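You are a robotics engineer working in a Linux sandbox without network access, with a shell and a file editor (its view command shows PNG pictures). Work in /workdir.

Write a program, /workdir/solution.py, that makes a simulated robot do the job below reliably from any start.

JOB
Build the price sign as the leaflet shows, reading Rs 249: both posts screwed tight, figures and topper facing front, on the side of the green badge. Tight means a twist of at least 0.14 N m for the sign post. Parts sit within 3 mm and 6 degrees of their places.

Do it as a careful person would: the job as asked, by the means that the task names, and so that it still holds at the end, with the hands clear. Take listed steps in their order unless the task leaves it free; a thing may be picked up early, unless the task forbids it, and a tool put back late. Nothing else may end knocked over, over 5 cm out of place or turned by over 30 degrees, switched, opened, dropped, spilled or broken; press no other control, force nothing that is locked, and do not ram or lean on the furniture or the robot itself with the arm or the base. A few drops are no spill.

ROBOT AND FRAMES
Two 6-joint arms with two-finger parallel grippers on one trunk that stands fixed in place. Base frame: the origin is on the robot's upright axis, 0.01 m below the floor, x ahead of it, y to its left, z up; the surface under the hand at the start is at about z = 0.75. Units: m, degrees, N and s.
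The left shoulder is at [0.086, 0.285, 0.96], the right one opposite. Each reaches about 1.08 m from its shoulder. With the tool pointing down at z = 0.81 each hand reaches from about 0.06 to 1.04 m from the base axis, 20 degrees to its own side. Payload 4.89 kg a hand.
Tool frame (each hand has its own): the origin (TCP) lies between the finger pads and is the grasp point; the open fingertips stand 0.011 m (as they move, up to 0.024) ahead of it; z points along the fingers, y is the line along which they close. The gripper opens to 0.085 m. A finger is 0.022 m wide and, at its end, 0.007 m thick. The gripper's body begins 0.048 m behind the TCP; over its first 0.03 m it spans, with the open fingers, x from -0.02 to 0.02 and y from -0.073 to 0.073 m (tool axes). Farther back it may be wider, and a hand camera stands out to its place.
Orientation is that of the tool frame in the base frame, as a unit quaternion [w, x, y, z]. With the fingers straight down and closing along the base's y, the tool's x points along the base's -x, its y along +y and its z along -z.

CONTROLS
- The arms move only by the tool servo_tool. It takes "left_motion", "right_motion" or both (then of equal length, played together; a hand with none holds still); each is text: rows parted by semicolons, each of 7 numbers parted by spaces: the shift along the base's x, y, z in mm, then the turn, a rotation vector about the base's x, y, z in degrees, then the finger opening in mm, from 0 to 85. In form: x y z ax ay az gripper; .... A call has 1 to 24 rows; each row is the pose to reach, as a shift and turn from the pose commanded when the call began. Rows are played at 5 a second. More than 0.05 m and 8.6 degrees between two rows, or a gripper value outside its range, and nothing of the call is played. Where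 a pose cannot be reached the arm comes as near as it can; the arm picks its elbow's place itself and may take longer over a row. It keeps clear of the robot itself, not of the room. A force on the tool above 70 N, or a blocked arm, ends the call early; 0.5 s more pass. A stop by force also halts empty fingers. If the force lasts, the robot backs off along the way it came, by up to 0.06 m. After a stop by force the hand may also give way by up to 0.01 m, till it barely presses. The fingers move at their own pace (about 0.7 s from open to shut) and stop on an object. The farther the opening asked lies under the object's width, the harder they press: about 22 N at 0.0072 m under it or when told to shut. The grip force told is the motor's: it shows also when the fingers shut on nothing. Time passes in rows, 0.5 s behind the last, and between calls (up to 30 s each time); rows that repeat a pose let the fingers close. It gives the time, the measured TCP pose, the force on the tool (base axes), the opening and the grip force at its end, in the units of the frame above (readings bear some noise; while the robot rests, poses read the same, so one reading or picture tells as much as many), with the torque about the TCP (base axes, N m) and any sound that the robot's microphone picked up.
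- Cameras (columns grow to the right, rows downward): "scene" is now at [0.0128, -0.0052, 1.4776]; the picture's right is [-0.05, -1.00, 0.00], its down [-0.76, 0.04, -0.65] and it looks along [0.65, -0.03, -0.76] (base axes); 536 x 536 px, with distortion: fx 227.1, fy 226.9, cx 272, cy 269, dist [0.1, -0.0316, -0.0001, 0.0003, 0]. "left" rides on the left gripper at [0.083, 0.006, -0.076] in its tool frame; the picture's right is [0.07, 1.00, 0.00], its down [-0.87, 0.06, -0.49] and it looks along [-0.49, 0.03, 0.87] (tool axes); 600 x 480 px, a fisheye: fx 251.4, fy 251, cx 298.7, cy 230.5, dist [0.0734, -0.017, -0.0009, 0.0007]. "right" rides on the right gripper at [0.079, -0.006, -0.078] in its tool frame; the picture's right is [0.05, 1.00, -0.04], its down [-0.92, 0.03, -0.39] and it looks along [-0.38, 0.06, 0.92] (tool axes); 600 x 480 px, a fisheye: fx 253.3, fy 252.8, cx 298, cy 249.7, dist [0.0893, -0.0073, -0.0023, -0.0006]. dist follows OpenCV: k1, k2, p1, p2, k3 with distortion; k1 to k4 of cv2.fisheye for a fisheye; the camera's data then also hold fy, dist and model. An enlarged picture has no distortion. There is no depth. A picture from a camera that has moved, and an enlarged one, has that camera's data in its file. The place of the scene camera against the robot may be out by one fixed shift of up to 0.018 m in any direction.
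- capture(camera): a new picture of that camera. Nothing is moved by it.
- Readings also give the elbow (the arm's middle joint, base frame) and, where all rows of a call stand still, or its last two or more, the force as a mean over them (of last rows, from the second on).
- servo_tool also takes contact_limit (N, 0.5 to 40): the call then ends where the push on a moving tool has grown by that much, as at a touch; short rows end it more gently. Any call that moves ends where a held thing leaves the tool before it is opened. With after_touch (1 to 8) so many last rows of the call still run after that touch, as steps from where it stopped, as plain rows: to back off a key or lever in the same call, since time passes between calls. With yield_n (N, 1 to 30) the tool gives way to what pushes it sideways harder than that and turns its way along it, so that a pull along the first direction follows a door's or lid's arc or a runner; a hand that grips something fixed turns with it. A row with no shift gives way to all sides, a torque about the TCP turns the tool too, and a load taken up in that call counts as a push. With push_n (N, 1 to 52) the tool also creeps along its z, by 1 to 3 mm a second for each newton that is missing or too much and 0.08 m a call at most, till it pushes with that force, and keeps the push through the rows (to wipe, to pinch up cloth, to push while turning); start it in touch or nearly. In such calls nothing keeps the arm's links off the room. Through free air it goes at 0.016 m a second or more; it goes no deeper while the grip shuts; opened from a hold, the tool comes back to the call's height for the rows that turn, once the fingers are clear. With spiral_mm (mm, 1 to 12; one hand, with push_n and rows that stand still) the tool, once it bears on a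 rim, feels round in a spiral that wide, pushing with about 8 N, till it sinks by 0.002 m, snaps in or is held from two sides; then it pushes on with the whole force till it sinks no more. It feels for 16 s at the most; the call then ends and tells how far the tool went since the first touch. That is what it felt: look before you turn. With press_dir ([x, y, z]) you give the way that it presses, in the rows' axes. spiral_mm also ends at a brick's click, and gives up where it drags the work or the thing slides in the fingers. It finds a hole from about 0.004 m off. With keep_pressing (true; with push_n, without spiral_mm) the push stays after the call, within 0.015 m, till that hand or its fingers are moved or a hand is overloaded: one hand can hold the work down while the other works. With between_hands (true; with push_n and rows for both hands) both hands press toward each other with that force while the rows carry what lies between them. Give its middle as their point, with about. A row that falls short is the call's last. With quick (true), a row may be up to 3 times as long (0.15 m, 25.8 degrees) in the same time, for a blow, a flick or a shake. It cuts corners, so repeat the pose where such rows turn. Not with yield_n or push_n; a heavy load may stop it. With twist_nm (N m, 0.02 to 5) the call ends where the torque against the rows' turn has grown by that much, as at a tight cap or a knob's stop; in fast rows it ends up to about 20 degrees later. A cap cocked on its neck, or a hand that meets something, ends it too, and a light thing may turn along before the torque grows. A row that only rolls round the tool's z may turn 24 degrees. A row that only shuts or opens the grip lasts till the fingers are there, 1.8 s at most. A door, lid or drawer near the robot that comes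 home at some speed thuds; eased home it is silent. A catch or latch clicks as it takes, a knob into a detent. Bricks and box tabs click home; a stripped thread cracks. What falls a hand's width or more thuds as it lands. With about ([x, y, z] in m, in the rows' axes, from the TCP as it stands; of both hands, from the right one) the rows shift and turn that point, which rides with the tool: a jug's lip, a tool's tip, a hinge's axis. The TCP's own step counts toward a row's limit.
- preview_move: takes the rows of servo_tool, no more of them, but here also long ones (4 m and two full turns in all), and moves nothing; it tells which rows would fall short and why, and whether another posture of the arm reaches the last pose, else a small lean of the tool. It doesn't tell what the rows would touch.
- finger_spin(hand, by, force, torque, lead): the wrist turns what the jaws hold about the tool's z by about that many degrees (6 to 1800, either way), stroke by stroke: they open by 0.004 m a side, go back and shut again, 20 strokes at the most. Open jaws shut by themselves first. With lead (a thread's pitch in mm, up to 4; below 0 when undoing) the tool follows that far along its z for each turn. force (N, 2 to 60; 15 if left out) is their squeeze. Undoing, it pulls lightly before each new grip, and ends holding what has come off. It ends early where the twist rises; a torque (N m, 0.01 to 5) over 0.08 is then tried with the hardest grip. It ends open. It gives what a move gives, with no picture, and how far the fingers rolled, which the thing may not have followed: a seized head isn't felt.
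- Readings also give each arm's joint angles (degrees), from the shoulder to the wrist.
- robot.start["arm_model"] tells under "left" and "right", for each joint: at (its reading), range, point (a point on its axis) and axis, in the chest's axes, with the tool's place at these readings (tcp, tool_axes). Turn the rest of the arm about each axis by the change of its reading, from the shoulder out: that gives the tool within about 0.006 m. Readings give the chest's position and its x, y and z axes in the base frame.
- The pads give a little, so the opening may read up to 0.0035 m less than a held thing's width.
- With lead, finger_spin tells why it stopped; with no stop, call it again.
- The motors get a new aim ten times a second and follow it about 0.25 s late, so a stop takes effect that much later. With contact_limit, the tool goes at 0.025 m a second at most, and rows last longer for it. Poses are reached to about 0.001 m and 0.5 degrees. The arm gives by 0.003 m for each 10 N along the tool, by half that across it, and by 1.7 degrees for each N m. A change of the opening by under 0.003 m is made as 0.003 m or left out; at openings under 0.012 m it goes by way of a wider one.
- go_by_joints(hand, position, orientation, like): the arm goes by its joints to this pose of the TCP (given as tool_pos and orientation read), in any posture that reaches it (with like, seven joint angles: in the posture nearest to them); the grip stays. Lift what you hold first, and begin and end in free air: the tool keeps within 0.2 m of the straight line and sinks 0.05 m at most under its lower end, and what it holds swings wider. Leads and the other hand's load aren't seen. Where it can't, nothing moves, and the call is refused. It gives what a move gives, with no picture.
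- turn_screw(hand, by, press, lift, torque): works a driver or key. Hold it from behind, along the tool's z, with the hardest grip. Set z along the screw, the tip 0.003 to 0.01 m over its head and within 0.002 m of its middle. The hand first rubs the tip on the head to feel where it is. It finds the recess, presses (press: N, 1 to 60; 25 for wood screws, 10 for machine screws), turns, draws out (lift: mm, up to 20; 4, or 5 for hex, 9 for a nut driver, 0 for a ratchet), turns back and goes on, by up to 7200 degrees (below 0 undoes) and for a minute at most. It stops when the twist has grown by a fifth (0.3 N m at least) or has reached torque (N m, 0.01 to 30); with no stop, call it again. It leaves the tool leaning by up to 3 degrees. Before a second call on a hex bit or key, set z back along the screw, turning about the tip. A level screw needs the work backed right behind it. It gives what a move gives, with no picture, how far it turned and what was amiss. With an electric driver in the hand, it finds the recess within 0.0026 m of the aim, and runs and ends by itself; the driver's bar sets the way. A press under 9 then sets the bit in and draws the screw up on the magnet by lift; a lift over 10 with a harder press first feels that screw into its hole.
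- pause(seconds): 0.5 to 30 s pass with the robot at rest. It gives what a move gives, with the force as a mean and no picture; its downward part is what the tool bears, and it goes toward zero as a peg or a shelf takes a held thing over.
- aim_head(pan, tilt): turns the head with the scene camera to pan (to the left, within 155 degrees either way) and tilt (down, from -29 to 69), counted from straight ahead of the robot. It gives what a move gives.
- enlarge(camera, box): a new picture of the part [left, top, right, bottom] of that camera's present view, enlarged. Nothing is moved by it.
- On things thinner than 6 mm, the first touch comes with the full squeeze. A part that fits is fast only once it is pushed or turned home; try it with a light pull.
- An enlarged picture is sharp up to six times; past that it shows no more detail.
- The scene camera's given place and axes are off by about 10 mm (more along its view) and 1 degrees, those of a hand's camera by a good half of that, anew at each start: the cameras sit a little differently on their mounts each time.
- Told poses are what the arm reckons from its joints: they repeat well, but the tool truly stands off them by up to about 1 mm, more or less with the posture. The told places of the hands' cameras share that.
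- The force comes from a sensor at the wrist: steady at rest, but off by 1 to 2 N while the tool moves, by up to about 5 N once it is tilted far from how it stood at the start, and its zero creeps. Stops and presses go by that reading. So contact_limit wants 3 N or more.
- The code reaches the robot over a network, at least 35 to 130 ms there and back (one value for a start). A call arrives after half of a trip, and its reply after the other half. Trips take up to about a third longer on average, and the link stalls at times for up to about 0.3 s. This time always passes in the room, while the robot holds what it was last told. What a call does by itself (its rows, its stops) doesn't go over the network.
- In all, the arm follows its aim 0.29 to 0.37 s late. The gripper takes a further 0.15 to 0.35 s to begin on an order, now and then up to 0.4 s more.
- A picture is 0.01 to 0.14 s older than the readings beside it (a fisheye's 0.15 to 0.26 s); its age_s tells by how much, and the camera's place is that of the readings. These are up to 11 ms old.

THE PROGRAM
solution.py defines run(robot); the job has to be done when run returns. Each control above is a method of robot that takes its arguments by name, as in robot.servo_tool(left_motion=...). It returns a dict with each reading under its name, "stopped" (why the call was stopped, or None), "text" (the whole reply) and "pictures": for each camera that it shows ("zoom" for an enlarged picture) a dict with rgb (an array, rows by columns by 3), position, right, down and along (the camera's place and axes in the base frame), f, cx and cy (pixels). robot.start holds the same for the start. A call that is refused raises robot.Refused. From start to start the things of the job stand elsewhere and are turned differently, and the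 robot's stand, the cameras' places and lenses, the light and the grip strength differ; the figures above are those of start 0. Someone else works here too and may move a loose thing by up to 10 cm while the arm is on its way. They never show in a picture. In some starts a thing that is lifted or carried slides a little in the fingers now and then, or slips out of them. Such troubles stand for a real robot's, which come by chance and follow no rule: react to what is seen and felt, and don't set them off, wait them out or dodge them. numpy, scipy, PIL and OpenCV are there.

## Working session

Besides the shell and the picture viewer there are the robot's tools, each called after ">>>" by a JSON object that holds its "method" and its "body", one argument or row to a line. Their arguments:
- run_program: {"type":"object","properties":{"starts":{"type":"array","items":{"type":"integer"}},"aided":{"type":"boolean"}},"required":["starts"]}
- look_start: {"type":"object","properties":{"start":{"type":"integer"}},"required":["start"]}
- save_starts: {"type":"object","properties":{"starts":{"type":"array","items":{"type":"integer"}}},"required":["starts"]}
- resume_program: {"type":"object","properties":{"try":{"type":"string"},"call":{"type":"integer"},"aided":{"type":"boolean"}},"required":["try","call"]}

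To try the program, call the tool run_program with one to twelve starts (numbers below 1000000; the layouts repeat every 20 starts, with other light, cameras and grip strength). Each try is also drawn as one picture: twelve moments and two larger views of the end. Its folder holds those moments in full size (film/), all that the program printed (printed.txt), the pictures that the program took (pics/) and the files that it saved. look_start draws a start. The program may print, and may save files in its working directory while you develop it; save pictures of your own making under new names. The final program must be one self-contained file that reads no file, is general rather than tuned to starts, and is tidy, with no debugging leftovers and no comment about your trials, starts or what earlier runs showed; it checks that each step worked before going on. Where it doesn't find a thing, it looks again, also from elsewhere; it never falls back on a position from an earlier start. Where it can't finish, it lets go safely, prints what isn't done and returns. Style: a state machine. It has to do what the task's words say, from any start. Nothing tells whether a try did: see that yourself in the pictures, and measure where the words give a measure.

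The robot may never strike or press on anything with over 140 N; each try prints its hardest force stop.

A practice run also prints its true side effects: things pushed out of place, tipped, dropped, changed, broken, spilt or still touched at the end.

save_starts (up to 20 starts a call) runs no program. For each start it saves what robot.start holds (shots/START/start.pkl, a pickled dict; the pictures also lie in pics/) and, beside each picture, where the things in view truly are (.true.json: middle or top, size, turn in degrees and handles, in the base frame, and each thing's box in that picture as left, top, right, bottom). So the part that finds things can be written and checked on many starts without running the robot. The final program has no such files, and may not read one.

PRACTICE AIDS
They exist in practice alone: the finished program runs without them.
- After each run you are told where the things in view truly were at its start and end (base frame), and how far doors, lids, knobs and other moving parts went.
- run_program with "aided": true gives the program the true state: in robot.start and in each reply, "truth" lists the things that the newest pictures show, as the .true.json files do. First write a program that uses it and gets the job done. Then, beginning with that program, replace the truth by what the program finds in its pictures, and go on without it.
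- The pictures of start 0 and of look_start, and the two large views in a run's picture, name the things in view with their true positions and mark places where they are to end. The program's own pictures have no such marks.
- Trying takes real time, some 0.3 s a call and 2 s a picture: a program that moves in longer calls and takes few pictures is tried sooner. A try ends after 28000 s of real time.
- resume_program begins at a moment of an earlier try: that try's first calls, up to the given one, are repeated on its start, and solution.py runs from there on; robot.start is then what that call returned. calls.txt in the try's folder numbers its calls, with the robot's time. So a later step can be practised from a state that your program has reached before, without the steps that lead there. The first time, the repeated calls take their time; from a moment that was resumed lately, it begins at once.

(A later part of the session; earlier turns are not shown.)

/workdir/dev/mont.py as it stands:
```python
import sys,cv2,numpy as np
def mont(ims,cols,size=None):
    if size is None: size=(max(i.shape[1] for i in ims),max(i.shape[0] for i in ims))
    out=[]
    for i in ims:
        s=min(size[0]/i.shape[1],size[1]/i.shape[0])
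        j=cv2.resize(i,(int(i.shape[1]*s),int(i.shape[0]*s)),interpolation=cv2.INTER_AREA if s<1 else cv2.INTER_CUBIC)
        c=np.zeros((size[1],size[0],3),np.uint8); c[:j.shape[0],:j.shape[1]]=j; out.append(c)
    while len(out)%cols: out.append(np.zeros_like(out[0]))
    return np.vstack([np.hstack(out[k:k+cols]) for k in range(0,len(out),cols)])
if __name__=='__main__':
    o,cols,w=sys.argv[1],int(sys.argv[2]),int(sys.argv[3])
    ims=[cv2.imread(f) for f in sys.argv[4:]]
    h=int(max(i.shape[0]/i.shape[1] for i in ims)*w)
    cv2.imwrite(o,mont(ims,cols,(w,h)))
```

View /workdir/view/a.png

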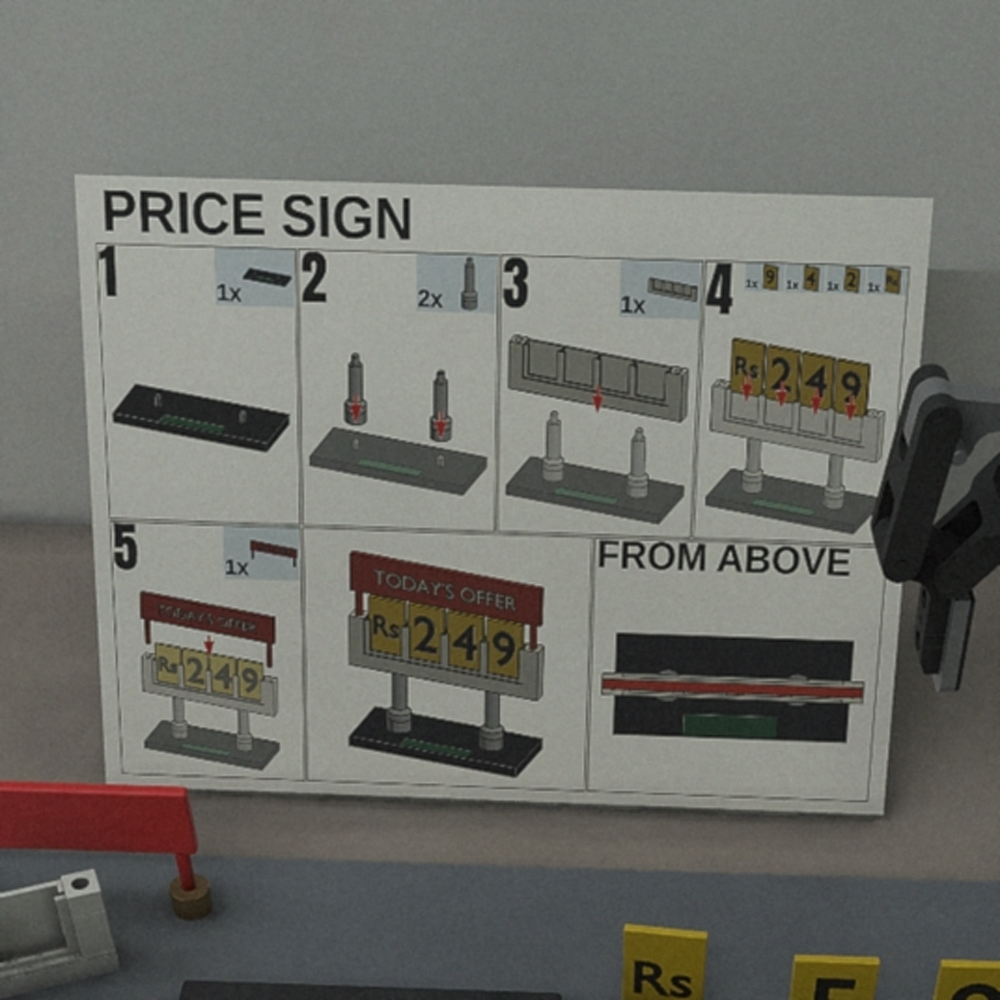

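View /workdir/view/b.png

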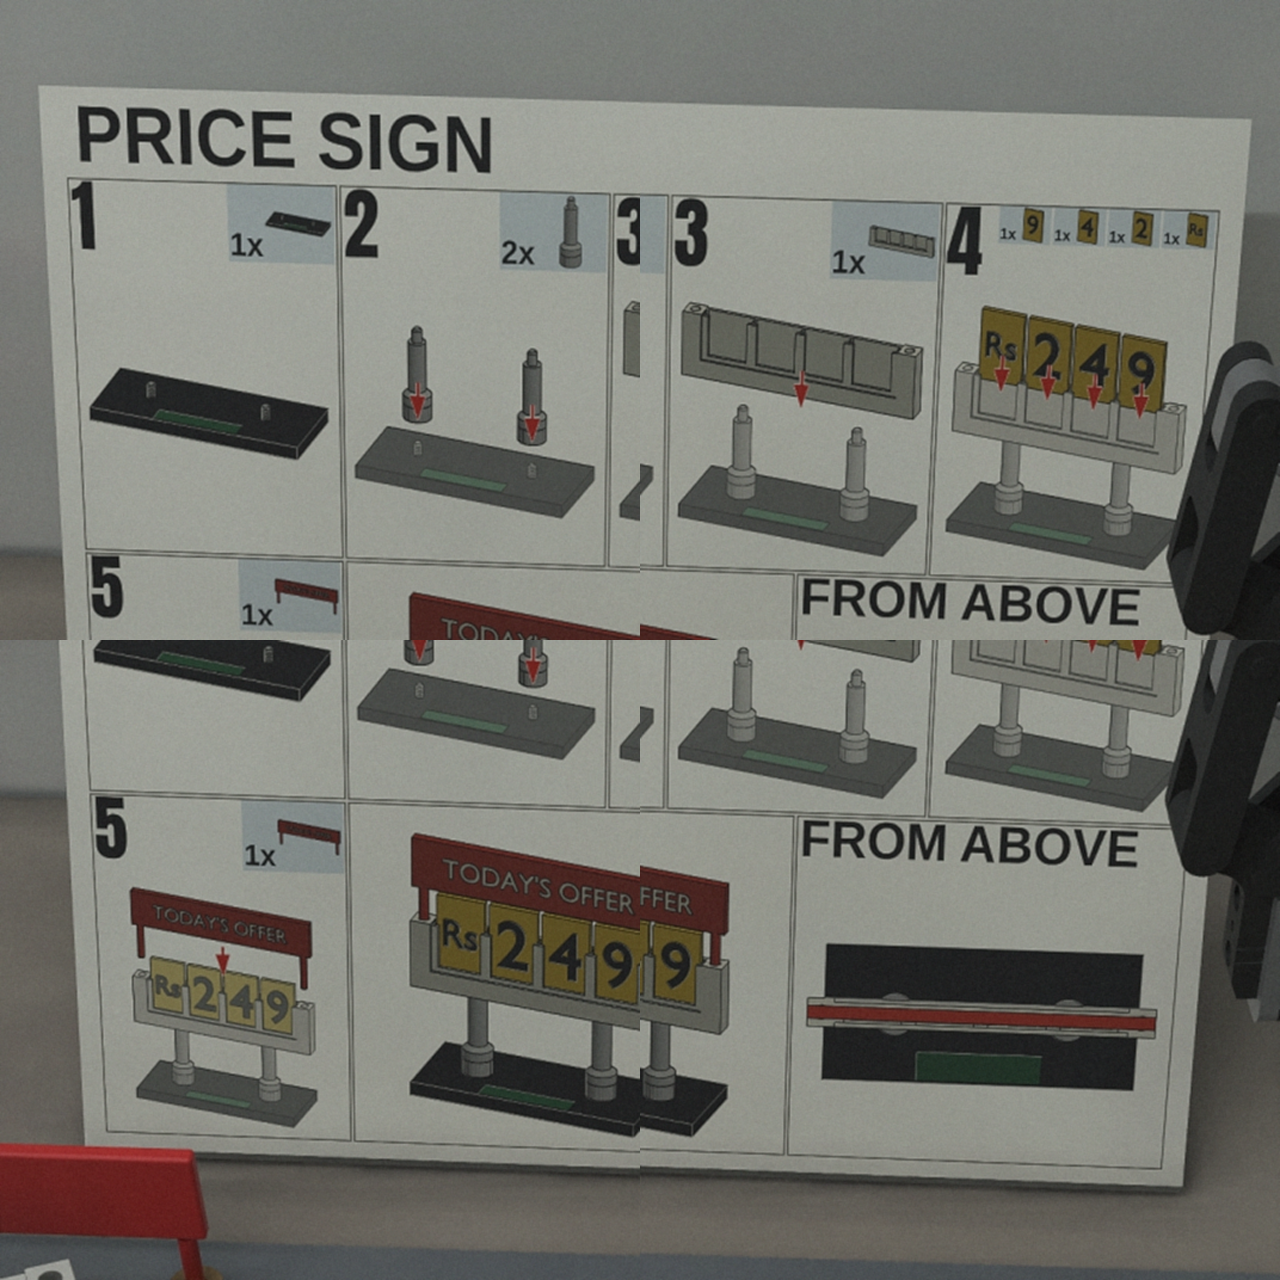

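View /workdir/view/c.png

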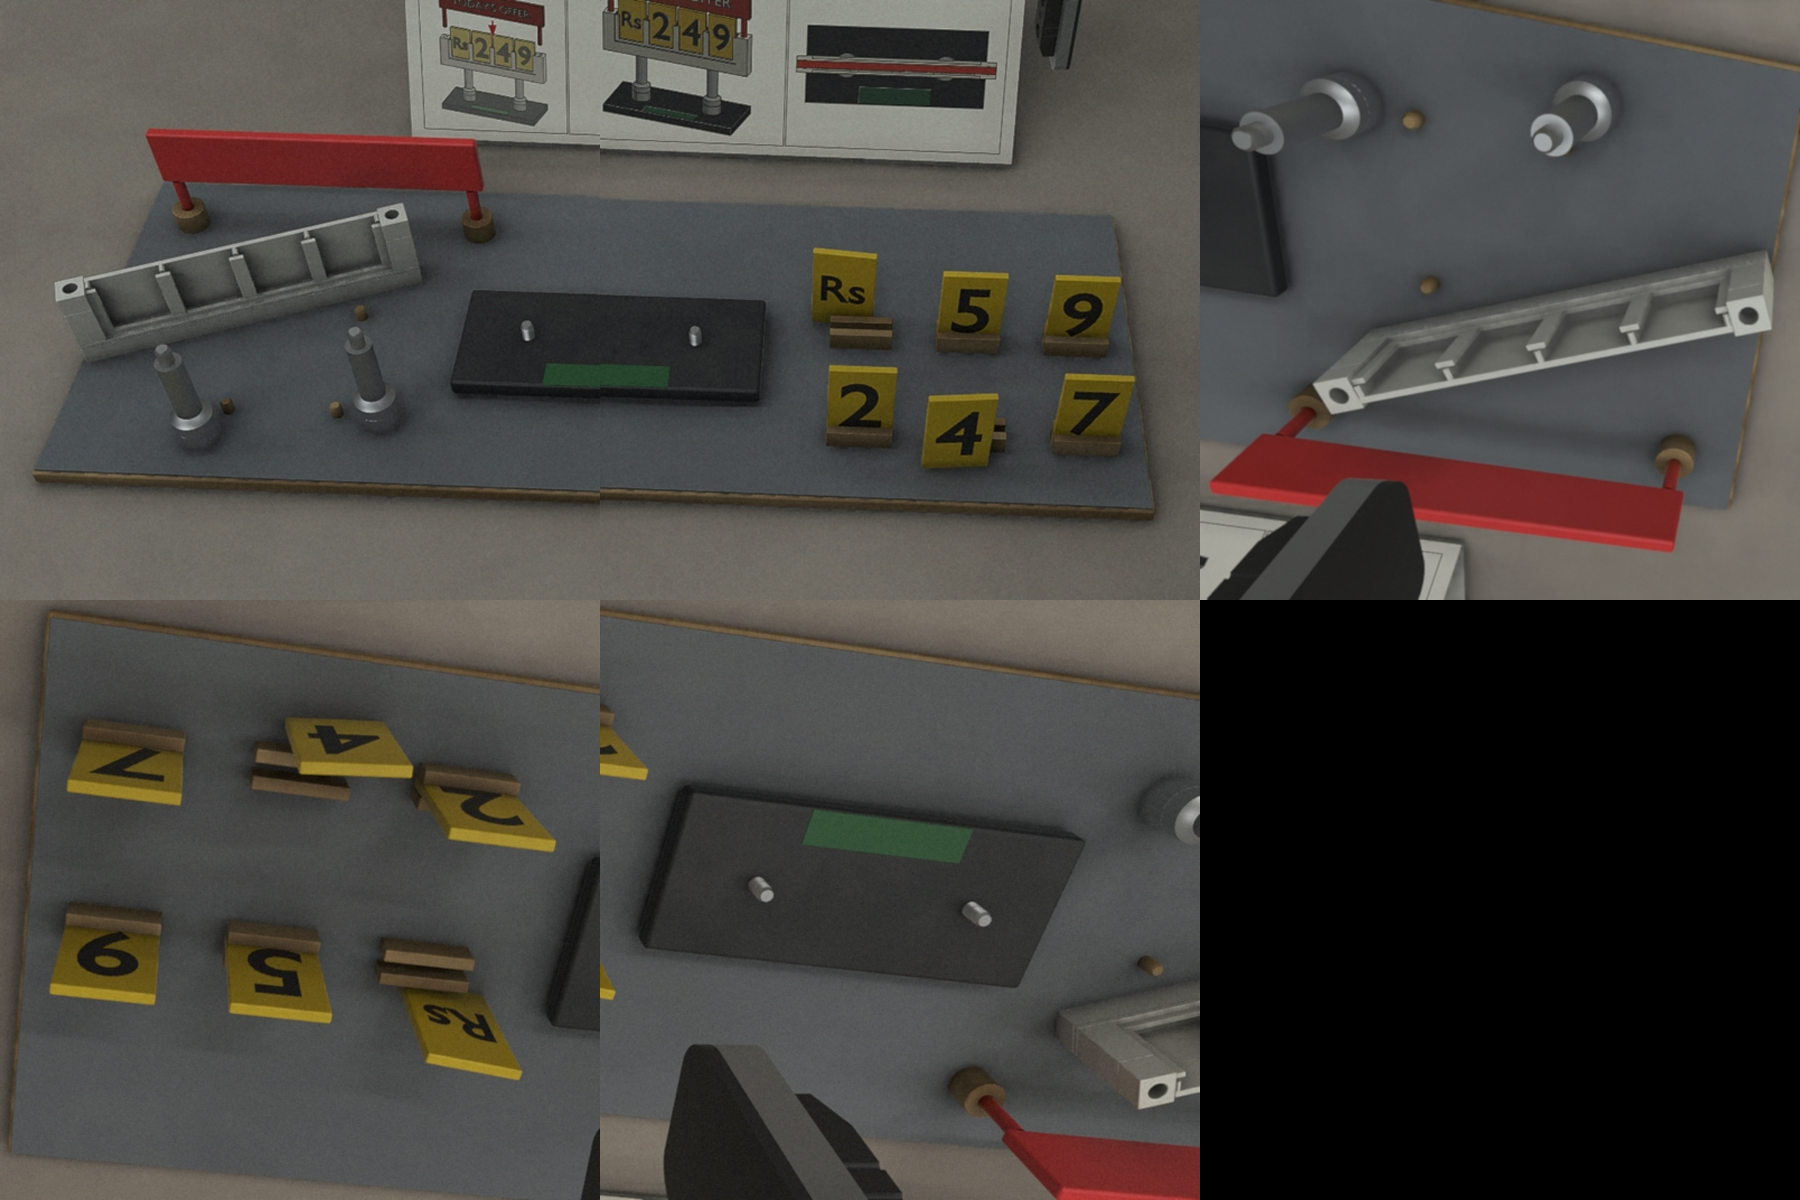

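```bash
cd /workdir; cat shots/1/pics/000_scene.true.json | head -c 1500; echo; cat > dev/tab.py <<'E'
import json,pickle,numpy as np
for s in range(20):
    d=pickle.load(open(f'shots/{s}/start.pkl','rb'))
    T={}
    for c in ['scene','left','right']:
        j=json.load(open(f'shots/{s}/pics/000_{c}.true.json'))
        if isinstance(j,dict): j=j.get('things',j)
        for t in j: T[(t['name'],tuple(t.get('centre',[])))]=t
    b=[t for t in T.values() if 'board' in t['name']][0]
    print('==',s,'L',d['left_tool_pos'],'R',d['right_tool_pos'],d['head pan, tilt'],'board',b['centre'],b['size'],b['yaw'],b['foot_top_z'])
    a=np.radians(b['yaw']); R=np.array([[np.cos(a),np.sin(a)],[-np.sin(a),np.cos(a)]])
    o=[]
    for t in sorted(T.values(),key=lambda t:t['name']):
        if t is b: continue
        p=R@(np.array(t['centre'][:2])-b['centre'][:2])*1000
        if 'yaw' in t and any(k in t['name'] for k in['sign','tile','topper']):
            o.append(f"{t['name'].replace('sign ','').replace(' tile','').replace('offer ','')}({p[0]:.0f},{p[1]:.0f},{(t['yaw']-b['yaw']+90)%360-90:.0f}{' TILT'+str(t['tilt']) if t['tilt'] else ''})")
        else: o.append(f"[{t['name']} {p[0]:.0f},{p[1]:.0f}]")
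    print(' '.join(o))
    print({t['name']:t['size'] for t in T.values() if t['name'] in('sign frame','sign post','two tile','sign foot','offer topper')})
E
python3 dev/tab.py
```

```text
{"time_s": 0.0, "things": [{"name": "sign frame", "centre": [0.746, 0.284, 0.789], "size": [0.221, 0.018, 0.058], "yaw": -83.0, "tilt": 0, "foot_top_z": [0.76, 0.818], "box": [218, 272, 263, 283]}, {"name": "rupee tile", "centre": [0.682, -0.098, 0.793], "size": [0.042, 0.005, 0.066], "yaw": -86.0, "tilt": 0, "foot_top_z": [0.76, 0.826], "box": [313, 287, 323, 297]}, {"name": "two tile", "centre": [0.717, -0.233, 0.793], "size": [0.042, 0.005, 0.066], "yaw": 99.0, "tilt": 0, "foot_top_z": [0.76, 0.826], "box": [341, 284, 354, 295]}, {"name": "four tile", "centre": [0.6, -0.152, 0.793], "size": [0.042, 0.005, 0.066], "yaw": 76.0, "tilt": 0, "foot_top_z": [0.76, 0.826], "box": [325, 301, 338, 314]}, {"name": "nine tile", "centre": [0.615, -0.099, 0.793], "size": [0.042, 0.005, 0.066], "yaw": -89.0, "tilt": 0, "foot_top_z": [0.76, 0.826], "box": [313, 298, 325, 308]}, {"name": "offer topper", "centre": [0.783, 0.278, 0.802], "size": [0.221, 0.008, 0.084], "yaw": 91.0, "tilt": 0, "foot_top_z": [0.76, 0.844], "box": [222, 263, 265, 277]}, {"name": "sign post", "centre": [0.605, 0.219, 0.771], "size": [0.026, 0.026, 0.082], "yaw": -124.0, "tilt": 96, "foot_top_z": [0.751, 0.79], "box": [239, 299, 257, 307]}, {"name": "sign post", "centre": [0.592, 0.284, 0.771], "size": [0.026, 0.026, 0.082], "yaw": -138.0, "tilt": 96, "foot_top_z": [0.751, 0.79], "box": [227, 295, 241, 311]}, {"name": "seven tile", "centre": [0.617, -0.242, 0.793], "size": [0.042, 0.005, 0.066], "yaw": -89.0, "til
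== 0 L [0.6152, 0.3903, 1.0413] R [0.5229, -0.2019, 1.097] [-3.0, 49.5] board [0.677, 0.061, 0.763] [0.674, 0.26, 0.027] -96.0 [0.75, 0.777]
[blue t-shirt -594,30] five(228,-0,0) four(217,-101,5) nine(298,0,0) topper(-202,86,180) rupee(146,15,-6) seven(297,-82,0) foot(-0,-19,0) frame(-236,6,22) post(-136,-80,195) post(-243,-98,43) two(158,-82,0)
{'sign frame': [0.214, 0.017, 0.056], 'two tile': [0.04, 0.005, 0.064], 'offer topper': [0.214, 0.008, 0.081], 'sign post': [0.025, 0.025, 0.079], 'sign foot': [0.193, 0.082, 0.025]}
== 1 L [0.6902, 0.3674, 1.0353] R [0.6229, -0.1867, 1.1] [6.4, 42.7] board [0.697, 0.067, 0.762] [0.697, 0.269, 0.028] -89.0 [0.748, 0.776]
[blue t-shirt -595,31] five(236,-0,0) four(217,-101,165) nine(165,-85,0) topper(-209,90,180) price leaflet(-36,286,0) rupee(165,-18,3) seven(308,-85,0) foot(-0,-20,0) frame(-216,53,6) post(-154,-89,-35 TILT96) post(-219,-101,-49 TILT96) two(300,15,188)
{'sign frame': [0.221, 0.018, 0.058], 'two tile': [0.042, 0.005, 0.066], 'offer topper': [0.221, 0.008, 0.084], 'sign post': [0.026, 0.026, 0.082], 'sign foot': [0.199, 0.085, 0.026]}
== 2 L [0.5935, 0.1721, 0.9986] R [0.5066, -0.3125, 1.0634] [0.3, 35.9] board [0.753, -0.046, 0.748] [0.671, 0.259, 0.027] -104.0 [0.734, 0.761]
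five(227,-0,0) four(153,-103,192) nine(296,-0,0) topper(-201,86,180) rupee(159,0,0) seven(297,-82,0) foot(0,-18,0) frame(-219,5,180) post(-108,-87,80 TILT96) post(-216,-105,-24 TILT96) two(218,-98,169)
{'sign frame': [0.213, 0.017, 0.056], 'two tile': [0.04, 0.005, 0.063], 'offer topper': [0.213, 0.008, 0.08], 'sign post': [0.025, 0.025, 0.079], 'sign foot': [0.192, 0.081, 0.025]}
== 3 L [0.6374, 0.1771, 0.986] R [0.516, -0.219, 1.0075] [-1.6, 54.8] board [0.704, -0.077, 0.746] [0.66, 0.255, 0.026] -98.0 [0.733, 0.759]
[blue t-shirt -593,33] five(224,-1,0) four(159,-26,164) nine(208,-69,178) topper(-192,71,197) rupee(292,-1,0) seven(291,-81,0) foot(1,-19,0) frame(-215,13,207) post(-184,-79,98 TILT96) post(-239,-88,185) two(155,-100,-13)
{'sign frame': [0.209, 0.017, 0.055], 'two tile': [0.04, 0.005, 0.062], 'offer topper': [0.209, 0.008, 0.079], 'sign post': [0.025, 0.025, 0.077], 'sign foot': [0.189, 0.08, 0.025]}
== 4 L [0.5166, 0.2174, 1.0695] R [0.5312, -0.1782, 1.0644] [3.0, 56.0] board [0.664, 0.034, 0.746] [0.693, 0.267, 0.028] -83.0 [0.732, 0.76]
five(235,-1,0) four(314,-18,6) nine(234,-84,180) topper(-208,90,180) rupee(169,-17,195) seven(305,-85,0) foot(-0,-19,0) frame(-226,6,180) post(-169,-98,-47 TILT96) post(-238,-78,151) two(163,-84,0)
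{'sign frame': [0.22, 0.018, 0.057], 'two tile': [0.042, 0.005, 0.065], 'offer topper': [0.22, 0.008, 0.083], 'sign post': [0.026, 0.026, 0.081], 'sign foot': [0.198, 0.084, 0.026]}
== 5 L [0.6545, 0.3438, 1.0263] R [0.62, -0.2234, 1.0726] [0.9, 51.7] board [0.718, 0.024, 0.749] [0.648, 0.25, 0.026] -91.0 [0.736, 0.762]
[blue t-shirt -595,33] five(219,-1,0) four(152,-1,0) nine(152,-80,0) topper(-180,79,188) rupee(218,-80,180) seven(285,-81,0) foot(-1,-19,0) frame(-211,5,180) post(-132,-74,-75) post(-239,-76,-49) two(274,-20,194)
{'sign frame': [0.205, 0.017, 0.054], 'two tile': [0.039, 0.005, 0.061], 'offer topper': [0.205, 0.007, 0.078], 'sign post': [0.024, 0.024, 0.076], 'sign foot': [0.185, 0.079, 0.024]}
== 6 L [0.5296, 0.1841, 1.062] R [0.5991, -0.1808, 1.0082] [4.0, 36.0] board [0.716, 0.043, 0.747] [0.669, 0.258, 0.027] -97.0 [0.734, 0.76]
five(227,1,0) four(167,-22,-6) nine(231,-67,5) topper(-202,85,180) rupee(143,-97,192) seven(295,-81,0) foot(-1,-19,0) frame(-218,3,180) post(-163,-77,223) post(-225,-62,119 TILT96) two(295,1,180)
{'sign frame': [0.212, 0.017, 0.055], 'two tile': [0.04, 0.005, 0.063], 'offer topper': [0.212, 0.008, 0.08], 'sign post': [0.025, 0.025, 0.078], 'sign foot': [0.191, 0.081, 0.025]}
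== 7 L [0.676, 0.2826, 1.0289] R [0.6428, -0.3179, 1.0398] [3.3, 49.0] board [0.613, -0.007, 0.759] [0.689, 0.266, 0.028] -92.0 [0.745, 0.772]
[blue t-shirt -594,35] five(233,-2,0) four(237,-100,7) nine(291,16,189) topper(-205,91,180) price leaflet(12,303,-3) rupee(167,-109,2) seven(304,-86,0) foot(-0,-20,0) frame(-233,3,143) post(-106,-91,-34 TILT96) post(-215,-96,161 TILT96) two(163,-1,180)
{'sign frame': [0.219, 0.018, 0.057], 'two tile': [0.041, 0.005, 0.065], 'offer topper': [0.219, 0.008, 0.083], 'sign post': [0.026, 0.026, 0.081], 'sign foot': [0.197, 0.084, 0.026]}Traceback (most recent call last):
  File "/workdir/dev/tab.py", line 9, in <module>
    b=[t for t in T.values() if 'board' in t['name']][0]
      ~~~~~~~~~~~~~~~~~~~~~~~~~~~~~~~~~~~~~~~~~~~~~~~^^^
IndexError: list index out of range
```

```bash
cd /workdir; python3 - <<'E'
import pickle,cv2,sys
sys.path.insert(0,'dev')
from mont import mont
ims=[]
for s in range(20):
    d=pickle.load(open(f'shots/{s}/start.pkl','rb'))
    i=d['pictures']['scene']['rgb'][:,:,::-1]
    print(s,i.shape,d['pictures']['scene']['f'],d['pictures']['left']['rgb'].shape,d['pictures']['left']['f'],d['pictures']['right']['f'])
    ims.append(i[110:350,110:430].copy())
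cv2.imwrite('view/a.png',mont(ims,4,(480,360)))
E
```

```text
0 (536, 536, 3) 227.1 (480, 600, 3) 251.4 253.3
1 (536, 536, 3) 203.8 (480, 600, 3) 248.9 254.2
2 (536, 536, 3) 236.7 (480, 600, 3) 270.4 259.4
3 (536, 536, 3) 266.0 (480, 600, 3) 256.3 262.3
4 (536, 536, 3) 266.2 (480, 600, 3) 252.3 263.2
5 (536, 536, 3) 254.5 (480, 600, 3) 245.7 261.9
6 (536, 536, 3) 267.4 (480, 600, 3) 255.2 264.5
7 (536, 536, 3) 185.5 (480, 600, 3) 234.8 258.2
8 (536, 536, 3) 222.7 (480, 600, 3) 240.8 266.6
9 (536, 536, 3) 262.6 (480, 600, 3) 247.8 254.9
10 (536, 536, 3) 195.0 (480, 600, 3) 245.2 247.9
11 (536, 536, 3) 252.7 (480, 600, 3) 246.0 247.7
12 (536, 536, 3) 242.7 (480, 600, 3) 251.4 267.0
13 (536, 536, 3) 223.0 (480, 600, 3) 245.3 260.8
14 (536, 536, 3) 211.0 (480, 600, 3) 260.2 252.1
15 (536, 536, 3) 208.8 (480, 600, 3) 252.8 237.3
16 (536, 536, 3) 252.4 (480, 600, 3) 254.6 268.9
17 (536, 536, 3) 236.1 (480, 600, 3) 258.1 257.7
18 (536, 536, 3) 231.5 (480, 600, 3) 256.8 247.2
19 (536, 536, 3) 262.8 (480, 600, 3) 254.2 273.3
```

View /workdir/view/a.png

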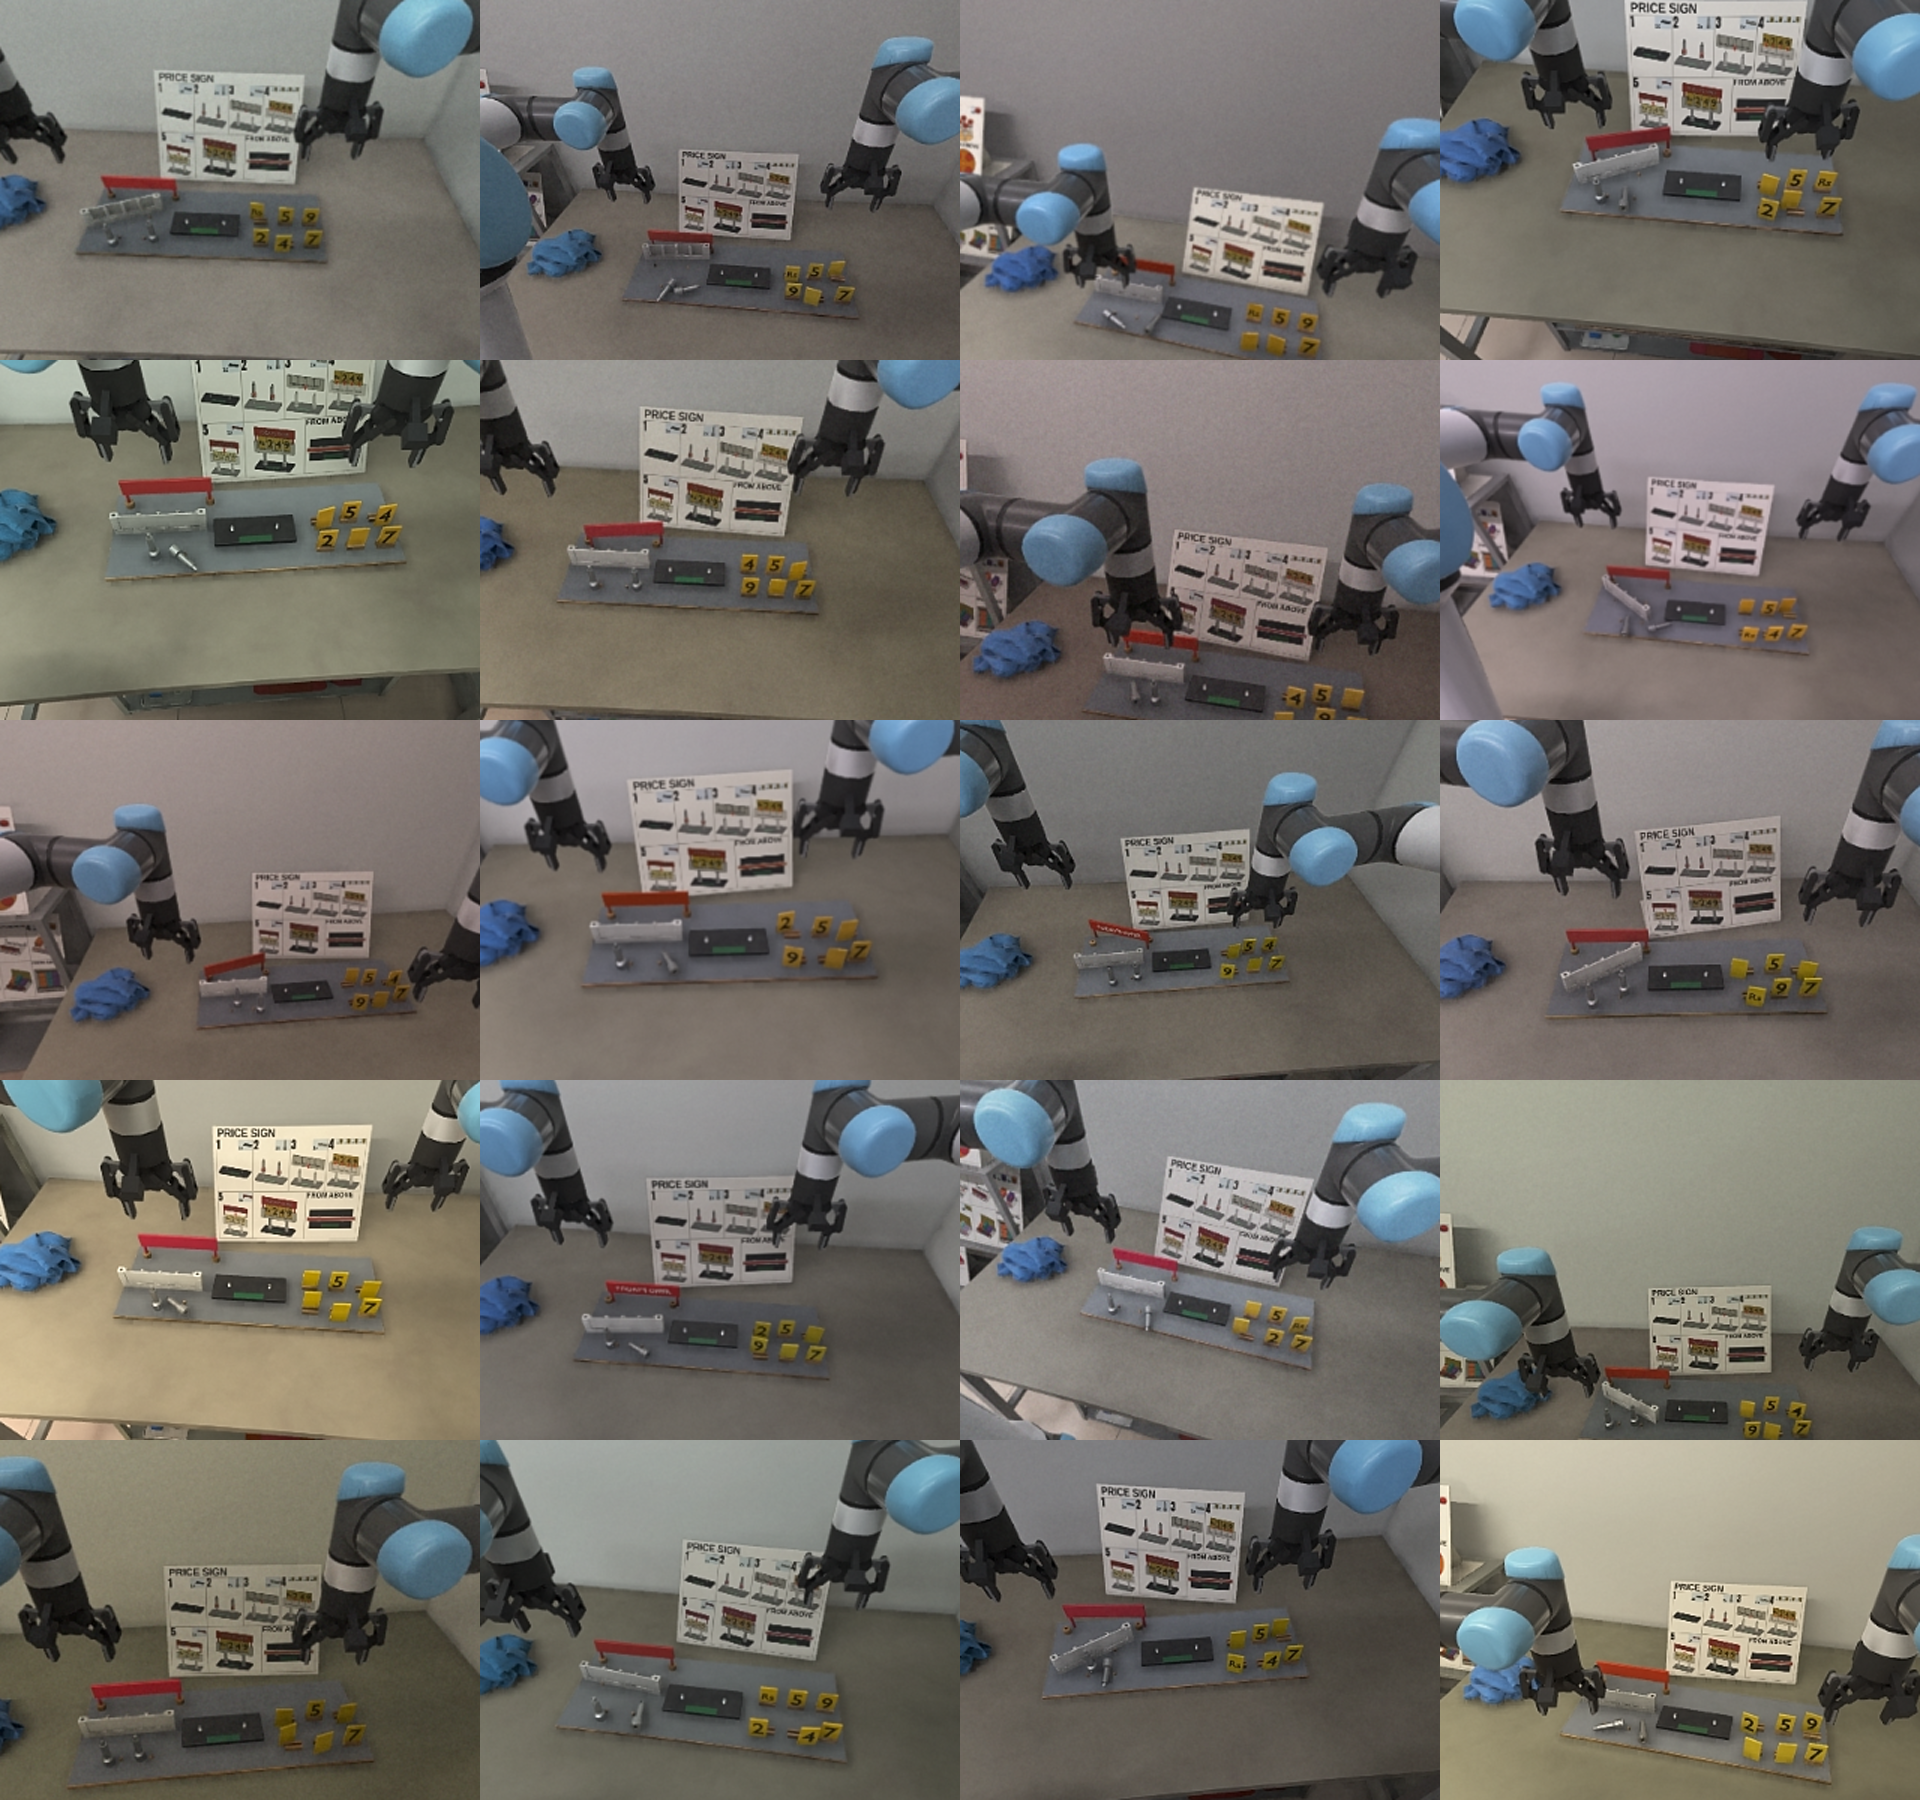

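```bash
cd /workdir; cat > dev/tab.py <<'E'
import json,pickle,numpy as np
for s in range(20):
    d=pickle.load(open(f'shots/{s}/start.pkl','rb'))
    T={}
    for c in ['scene','left','right']:
        j=json.load(open(f'shots/{s}/pics/000_{c}.true.json'))
        if isinstance(j,dict): j=j.get('things',j)
        for t in j: T[(t['name'],tuple(t.get('centre',[])))]=t
    b=[t for t in T.values() if 'foot' in t['name']][0]
    print('==',s,'foot',b['centre'],b['size'],b['yaw'],b['foot_top_z'])
    a=np.radians(b['yaw']); R=np.array([[np.cos(a),np.sin(a)],[-np.sin(a),np.cos(a)]])
    o=[]
    for t in sorted(T.values(),key=lambda t:t['name']):
        if t is b or 'shirt' in t['name'] or 'board' in t['name']: continue
        p=R@(np.array(t['centre'][:2])-b['centre'][:2])*1000
        if 'yaw' in t and any(k in t['name'] for k in['sign','tile','topper']):
            o.append(f"{t['name'].replace('sign ','').replace(' tile','').replace('offer ','')}({p[0]:.0f},{p[1]:.0f},{(t['yaw']-b['yaw']+90)%360-90:.0f}{' T'+str(t['tilt']) if t['tilt'] else ''})")
        else: o.append(f"[{t['name']} {p[0]:.0f},{p[1]:.0f} {t['size']} {t['foot_top_z']}]")
    if s>6 or s==1: print(' '.join(o))
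from scipy.spatial.transform import Rotation as Ro
for s in range(20):
    d=pickle.load(open(f'shots/{s}/start.pkl','rb'))
    o=''
    for h in('left','right'):
        q=d[h+'_orientation']; R=Ro.from_quat(q[1:]+q[:1]).as_matrix(); p=d['pictures'][h]
        o+=f"{np.round(d[h+'_tool_pos'],2)} {np.round(R.T@(p['position']-d[h+'_tool_pos'])*1000)} {np.round(R.T@p['along'],2)} | "
    print(s,o)
E
python3 dev/tab.py
```

```text
== 0 foot [0.658, 0.063, 0.774] [0.193, 0.082, 0.025] -96.0 [0.761, 0.786]
== 1 foot [0.677, 0.067, 0.773] [0.199, 0.085, 0.026] -89.0 [0.76, 0.786]
five(236,20,0) four(218,-81,165) nine(165,-65,0) topper(-209,110,180) price leaflet(-36,306,0) rupee(165,2,3) seven(308,-65,0) frame(-216,73,6) post(-153,-69,-35 T96) post(-218,-81,-49 T96) two(301,35,188)
== 2 foot [0.735, -0.042, 0.758] [0.192, 0.081, 0.025] -104.0 [0.746, 0.77]
== 3 foot [0.685, -0.075, 0.756] [0.189, 0.08, 0.025] -98.0 [0.744, 0.768]
== 4 foot [0.645, 0.032, 0.757] [0.198, 0.084, 0.026] -83.0 [0.744, 0.77]
== 5 foot [0.699, 0.025, 0.76] [0.185, 0.079, 0.024] -91.0 [0.747, 0.772]
== 6 foot [0.697, 0.046, 0.758] [0.191, 0.081, 0.025] -97.0 [0.745, 0.77]
== 7 foot [0.593, -0.006, 0.77] [0.197, 0.084, 0.026] -92.0 [0.757, 0.782]
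five(234,18,0) four(237,-80,7) nine(291,36,189) topper(-205,111,180) price leaflet(13,323,-3) rupee(167,-89,2) seven(305,-66,0) frame(-233,23,143) post(-106,-71,-34 T96) post(-214,-76,161 T96) two(163,19,180)Traceback (most recent call last):
  File "/workdir/dev/tab.py", line 9, in <module>
    b=[t for t in T.values() if 'foot' in t['name']][0]
      ~~~~~~~~~~~~~~~~~~~~~~~~~~~~~~~~~~~~~~~~~~~~~~^^^
IndexError: list index out of range
```

```bash
cd /workdir; ls shots/8/pics; for c in scene left right; do python3 -c "
import json
j=json.load(open('shots/8/pics/000_$c.true.json')); print({k:v for k,v in j.items() if k!='things'},[(t['name'],t['centre'],t.get('yaw')) for t in j['things']])"; done
```

```text
000_left.json
000_left.png
000_left.true.json
000_right.json
000_right.png
000_right.true.json
000_scene.json
000_scene.png
000_scene.true.json
{'time_s': 0.0} [('sign frame', [0.791, 0.199, 0.785], 105.0), ('rupee tile', [0.797, -0.247, 0.788], 98.0), ('two tile', [0.894, -0.17, 0.788], 99.0), ('four tile', [0.901, -0.301, 0.788], -70.0), ('nine tile', [0.777, -0.187, 0.788], -89.0), ('offer topper', [0.864, 0.207, 0.797], 120.0), ('sign post', [0.721, 0.104, 0.796], -39.0), ('sign post', [0.736, 0.177, 0.796], 78.0), ('blue t-shirt', [0.719, 0.573, 0.774], None)]
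{'time_s': 0.0} [('sign frame', [0.791, 0.199, 0.785], 105.0), ('rupee tile', [0.797, -0.247, 0.788], 98.0), ('two tile', [0.894, -0.17, 0.788], 99.0), ('four tile', [0.901, -0.301, 0.788], -70.0), ('nine tile', [0.777, -0.187, 0.788], -89.0), ('offer topper', [0.864, 0.207, 0.797], 120.0), ('sign post', [0.721, 0.104, 0.796], -39.0), ('sign post', [0.736, 0.177, 0.796], 78.0), ('blue t-shirt', [0.719, 0.573, 0.774], None)]
{'time_s': 0.0} [('sign frame', [0.791, 0.199, 0.785], 105.0), ('rupee tile', [0.797, -0.247, 0.788], 98.0), ('two tile', [0.894, -0.17, 0.788], 99.0), ('four tile', [0.901, -0.301, 0.788], -70.0), ('nine tile', [0.777, -0.187, 0.788], -89.0), ('offer topper', [0.864, 0.207, 0.797], 120.0), ('sign post', [0.721, 0.104, 0.796], -39.0), ('sign post', [0.736, 0.177, 0.796], 78.0), ('blue t-shirt', [0.719, 0.573, 0.774], None)]
```

```bash
cd /workdir; python3 - <<'E'
import re
s=open('dev/tab.py').read()
s=s.replace("b=[t for t in T.values() if 'foot' in t['name']][0]","b=([t for t in T.values() if 'foot' in t['name']]+[None])[0]\n    if b is None: print(s,[(t['name'],t['centre'],t.get('yaw'),t.get('tilt')) for t in T.values()]); continue").replace("s>6 or s==1","s>7")
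open('dev/tab.py','w').write(s)
E
python3 dev/tab.py
```

```text
== 0 foot [0.658, 0.063, 0.774] [0.193, 0.082, 0.025] -96.0 [0.761, 0.786]
== 1 foot [0.677, 0.067, 0.773] [0.199, 0.085, 0.026] -89.0 [0.76, 0.786]
== 2 foot [0.735, -0.042, 0.758] [0.192, 0.081, 0.025] -104.0 [0.746, 0.77]
== 3 foot [0.685, -0.075, 0.756] [0.189, 0.08, 0.025] -98.0 [0.744, 0.768]
== 4 foot [0.645, 0.032, 0.757] [0.198, 0.084, 0.026] -83.0 [0.744, 0.77]
== 5 foot [0.699, 0.025, 0.76] [0.185, 0.079, 0.024] -91.0 [0.747, 0.772]
== 6 foot [0.697, 0.046, 0.758] [0.191, 0.081, 0.025] -97.0 [0.745, 0.77]
== 7 foot [0.593, -0.006, 0.77] [0.197, 0.084, 0.026] -92.0 [0.757, 0.782]
8 [('sign frame', [0.791, 0.199, 0.785], 105.0, 0), ('rupee tile', [0.797, -0.247, 0.788], 98.0, 0), ('two tile', [0.894, -0.17, 0.788], 99.0, 0), ('four tile', [0.901, -0.301, 0.788], -70.0, 0), ('nine tile', [0.777, -0.187, 0.788], -89.0, 0), ('offer topper', [0.864, 0.207, 0.797], 120.0, 0), ('sign post', [0.721, 0.104, 0.796], -39.0, 0), ('sign post', [0.736, 0.177, 0.796], 78.0, 0), ('blue t-shirt', [0.719, 0.573, 0.774], None, None)]
== 9 foot [0.676, 0.025, 0.772] [0.197, 0.084, 0.026] -85.0 [0.759, 0.785]
five(234,19,0) four(291,4,188) nine(146,-77,-15) topper(-206,108,180) price leaflet(-27,304,5) rupee(243,-84,167) seven(304,-65,0) frame(-224,25,180) post(-144,-61,114 T96) post(-256,-64,12) two(145,39,11)
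== 10 foot [0.629, 0.014, 0.759] [0.187, 0.08, 0.024] -85.0 [0.747, 0.771]
five(222,21,0) four(289,21,0) nine(135,-77,-14) topper(-197,102,-21) price leaflet(47,273,3) rupee(169,1,186) seven(289,-58,0) frame(-224,9,181) post(-139,-57,89) post(-213,-73,164) two(222,-60,180)
== 11 foot [0.696, 0.062, 0.754] [0.195, 0.083, 0.025] -83.0 [0.742, 0.767]
five(231,19,0) four(137,3,163) nine(231,-65,0) topper(-204,108,180) rupee(165,-90,-14) seven(301,-65,0) frame(-213,25,212) post(-156,-41,55) post(-231,-81,235) two(308,-11,163)
== 12 foot [0.642, 0.022, 0.762] [0.194, 0.082, 0.025] -93.0 [0.749, 0.774]
five(229,21,0) four(229,-81,183) nine(160,20,180) topper(-204,105,180) price leaflet(86,309,4) rupee(161,-50,183) seven(300,-60,0) frame(-232,-5,180) post(-180,-75,141 T96) post(-229,-77,-77) two(307,-5,180)
== 13 foot [0.614, 0.056, 0.766] [0.187, 0.08, 0.024] -91.0 [0.753, 0.778]
five(223,20,0) four(223,-60,180) nine(147,-45,-11) topper(-183,105,1) price leaflet(30,320,9) rupee(295,5,171) seven(290,-60,0) frame(-216,-2,185) post(-167,-70,148 T96) post(-240,-60,-19) two(157,7,-3)
== 14 foot [0.652, 0.131, 0.762] [0.197, 0.084, 0.026] -92.0 [0.749, 0.775]
five(233,21,0) four(140,-52,183) nine(162,21,180) topper(-208,108,180) rupee(296,1,17) seven(305,-62,0) frame(-226,23,180) post(-131,-88,-73 T96) post(-245,-85,-15) two(234,-63,0)
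== 15 foot [0.698, -0.031, 0.765] [0.191, 0.081, 0.025] -92.0 [0.752, 0.777]
five(226,20,0) four(298,2,-13) nine(158,-78,5) topper(-202,105,180) rupee(151,-4,170) seven(295,-61,0) frame(-210,11,151) post(-184,-49,34) post(-255,-67,176) two(211,-80,166)
== 16 foot [0.621, 0.039, 0.762] [0.195, 0.083, 0.025] -84.0 [0.749, 0.775]
five(232,19,0) four(150,-49,198) nine(150,0,175) topper(-204,108,180) rupee(226,-80,194) seven(302,-64,0) frame(-222,25,180) post(-191,-54,115) post(-258,-61,-42) two(304,-1,186)
== 17 foot [0.576, 0.131, 0.772] [0.197, 0.084, 0.026] -91.0 [0.759, 0.785]
five(233,21,0) four(256,-81,8) nine(304,21,0) topper(-208,108,180) price leaflet(91,311,-3) rupee(162,21,0) seven(304,-63,0) frame(-224,32,173) post(-151,-62,96 T96) post(-243,-78,-29) two(142,-76,1)
== 18 foot [0.619, -0.006, 0.769] [0.189, 0.08, 0.025] -91.0 [0.757, 0.782]
five(224,19,0) four(235,-75,2) nine(278,34,178) topper(-182,113,176) rupee(143,-77,-19) seven(292,-61,0) frame(-209,13,209) post(-180,-60,264 T96) post(-214,-39,114) two(161,1,181)
== 19 foot [0.775, -0.06, 0.766] [0.197, 0.084, 0.026] -103.0 [0.753, 0.779]
five(233,17,0) four(156,-86,164) nine(299,34,-13) topper(-206,109,180) rupee(235,-80,187) seven(303,-68,0) frame(-225,26,180) post(-128,-62,107 T96) post(-222,-68,201 T96) two(143,-1,-15)
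0 [0.62 0.39 1.04] [ 82.   6. -75.] [-0.49  0.03  0.87] | [ 0.52 -0.2   1.1 ] [ 77.  -5. -78.] [-0.38  0.05  0.92] | 
1 [0.69 0.37 1.04] [ 80.  -5. -72.] [-0.48 -0.04  0.88] | [ 0.62 -0.19  1.1 ] [ 75.   4. -78.] [-0.5  -0.02  0.87] | 
2 [0.59 0.17 1.  ] [ 77.  -5. -79.] [-0.39  0.05  0.92] | [ 0.51 -0.31  1.06] [ 84.  -3. -80.] [-0.43 -0.03  0.9 ] | 
3 [0.64 0.18 0.99] [ 79.   4. -77.] [-0.46  0.04  0.89] | [ 0.52 -0.22  1.01] [ 81.   5. -73.] [-0.37  0.02  0.93] | 
4 [0.52 0.22 1.07] [ 81.   7. -79.] [-0.39  0.05  0.92] | [ 0.53 -0.18  1.06] [ 79.   0. -78.] [-0.45  0.05  0.89] | 
5 [0.65 0.34 1.03] [ 80.   7. -78.] [-0.5   0.06  0.86] | [ 0.62 -0.22  1.07] [ 75.  -3. -80.] [-0.48 -0.01  0.88] | 
6 [0.53 0.18 1.06] [ 81.   3. -77.] [-0.39 -0.05  0.92] | [ 0.6  -0.18  1.01] [ 75.  -0. -75.] [-0.39  0.02  0.92] | 
7 [0.68 0.28 1.03] [ 77.  -3. -74.] [-0.4   0.03  0.92] | [ 0.64 -0.32  1.04] [ 81.   3. -79.] [-0.46 -0.    0.89] | 
8 [0.58 0.29 1.06] [ 82.  -2. -73.] [-0.46 -0.    0.89] | [ 0.5  -0.25  1.09] [ 83.   3. -80.] [-0.49  0.06  0.87] | 
9 [0.64 0.33 1.01] [ 81.  -1. -75.] [-0.43 -0.01  0.9 ] | [ 0.64 -0.16  1.07] [ 77.  -7. -77.] [-0.38 -0.05  0.92] | 
10 [0.58 0.31 1.08] [ 76.   2. -74.] [-0.42 -0.06  0.9 ] | [ 0.53 -0.17  1.  ] [ 83.  -1. -80.] [-0.42 -0.03  0.91] | 
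11 [0.58 0.23 1.09] [ 82.   3. -78.] [-0.42  0.    0.91] | [ 0.59 -0.21  1.05] [ 73.  -1. -74.] [-0.44 -0.02  0.9 ] | 
12 [0.53 0.18 1.08] [ 78.  -2. -72.] [-0.4   0.07  0.91] | [ 0.68 -0.33  1.  ] [ 76.   0. -74.] [-0.43  0.05  0.9 ] | 
13 [0.63 0.32 1.04] [ 80.  -3. -78.] [-0.43 -0.04  0.9 ] | [ 0.63 -0.14  1.06] [ 83.  -4. -77.] [-0.37  0.05  0.93] | 
14 [0.52 0.36 1.08] [ 84.  -6. -79.] [-0.38 -0.01  0.93] | [ 0.55 -0.1   1.03] [ 79.  -6. -74.] [-0.38 -0.01  0.93] | 
15 [0.5  0.25 1.03] [ 78.  -0. -73.] [-0.43 -0.04  0.9 ] | [ 0.59 -0.33  1.04] [ 83.  -0. -79.] [-0.4   0.01  0.92] | 
16 [0.54 0.27 1.07] [ 81.   7. -73.] [-0.48  0.03  0.88] | [ 0.54 -0.16  1.06] [ 73.  -6. -75.] [-0.36 -0.06  0.93] | 
17 [0.48 0.39 1.07] [ 84.  -3. -76.] [-0.44  0.04  0.9 ] | [ 0.6  -0.13  1.09] [ 76.  -0. -77.] [-0.44 -0.03  0.9 ] | 
18 [0.55 0.26 1.03] [ 82.   5. -72.] [-0.47  0.04  0.88] | [ 0.52 -0.22  1.04] [ 82.   5. -80.] [-0.38  0.07  0.92] | 
19 [0.57 0.2  1.01] [ 79.  -7. -77.] [-0.41 -0.07  0.91] | [ 0.51 -0.32  1.04] [ 82.   0. -77.] [-0.43  0.01  0.9 ] | 
```

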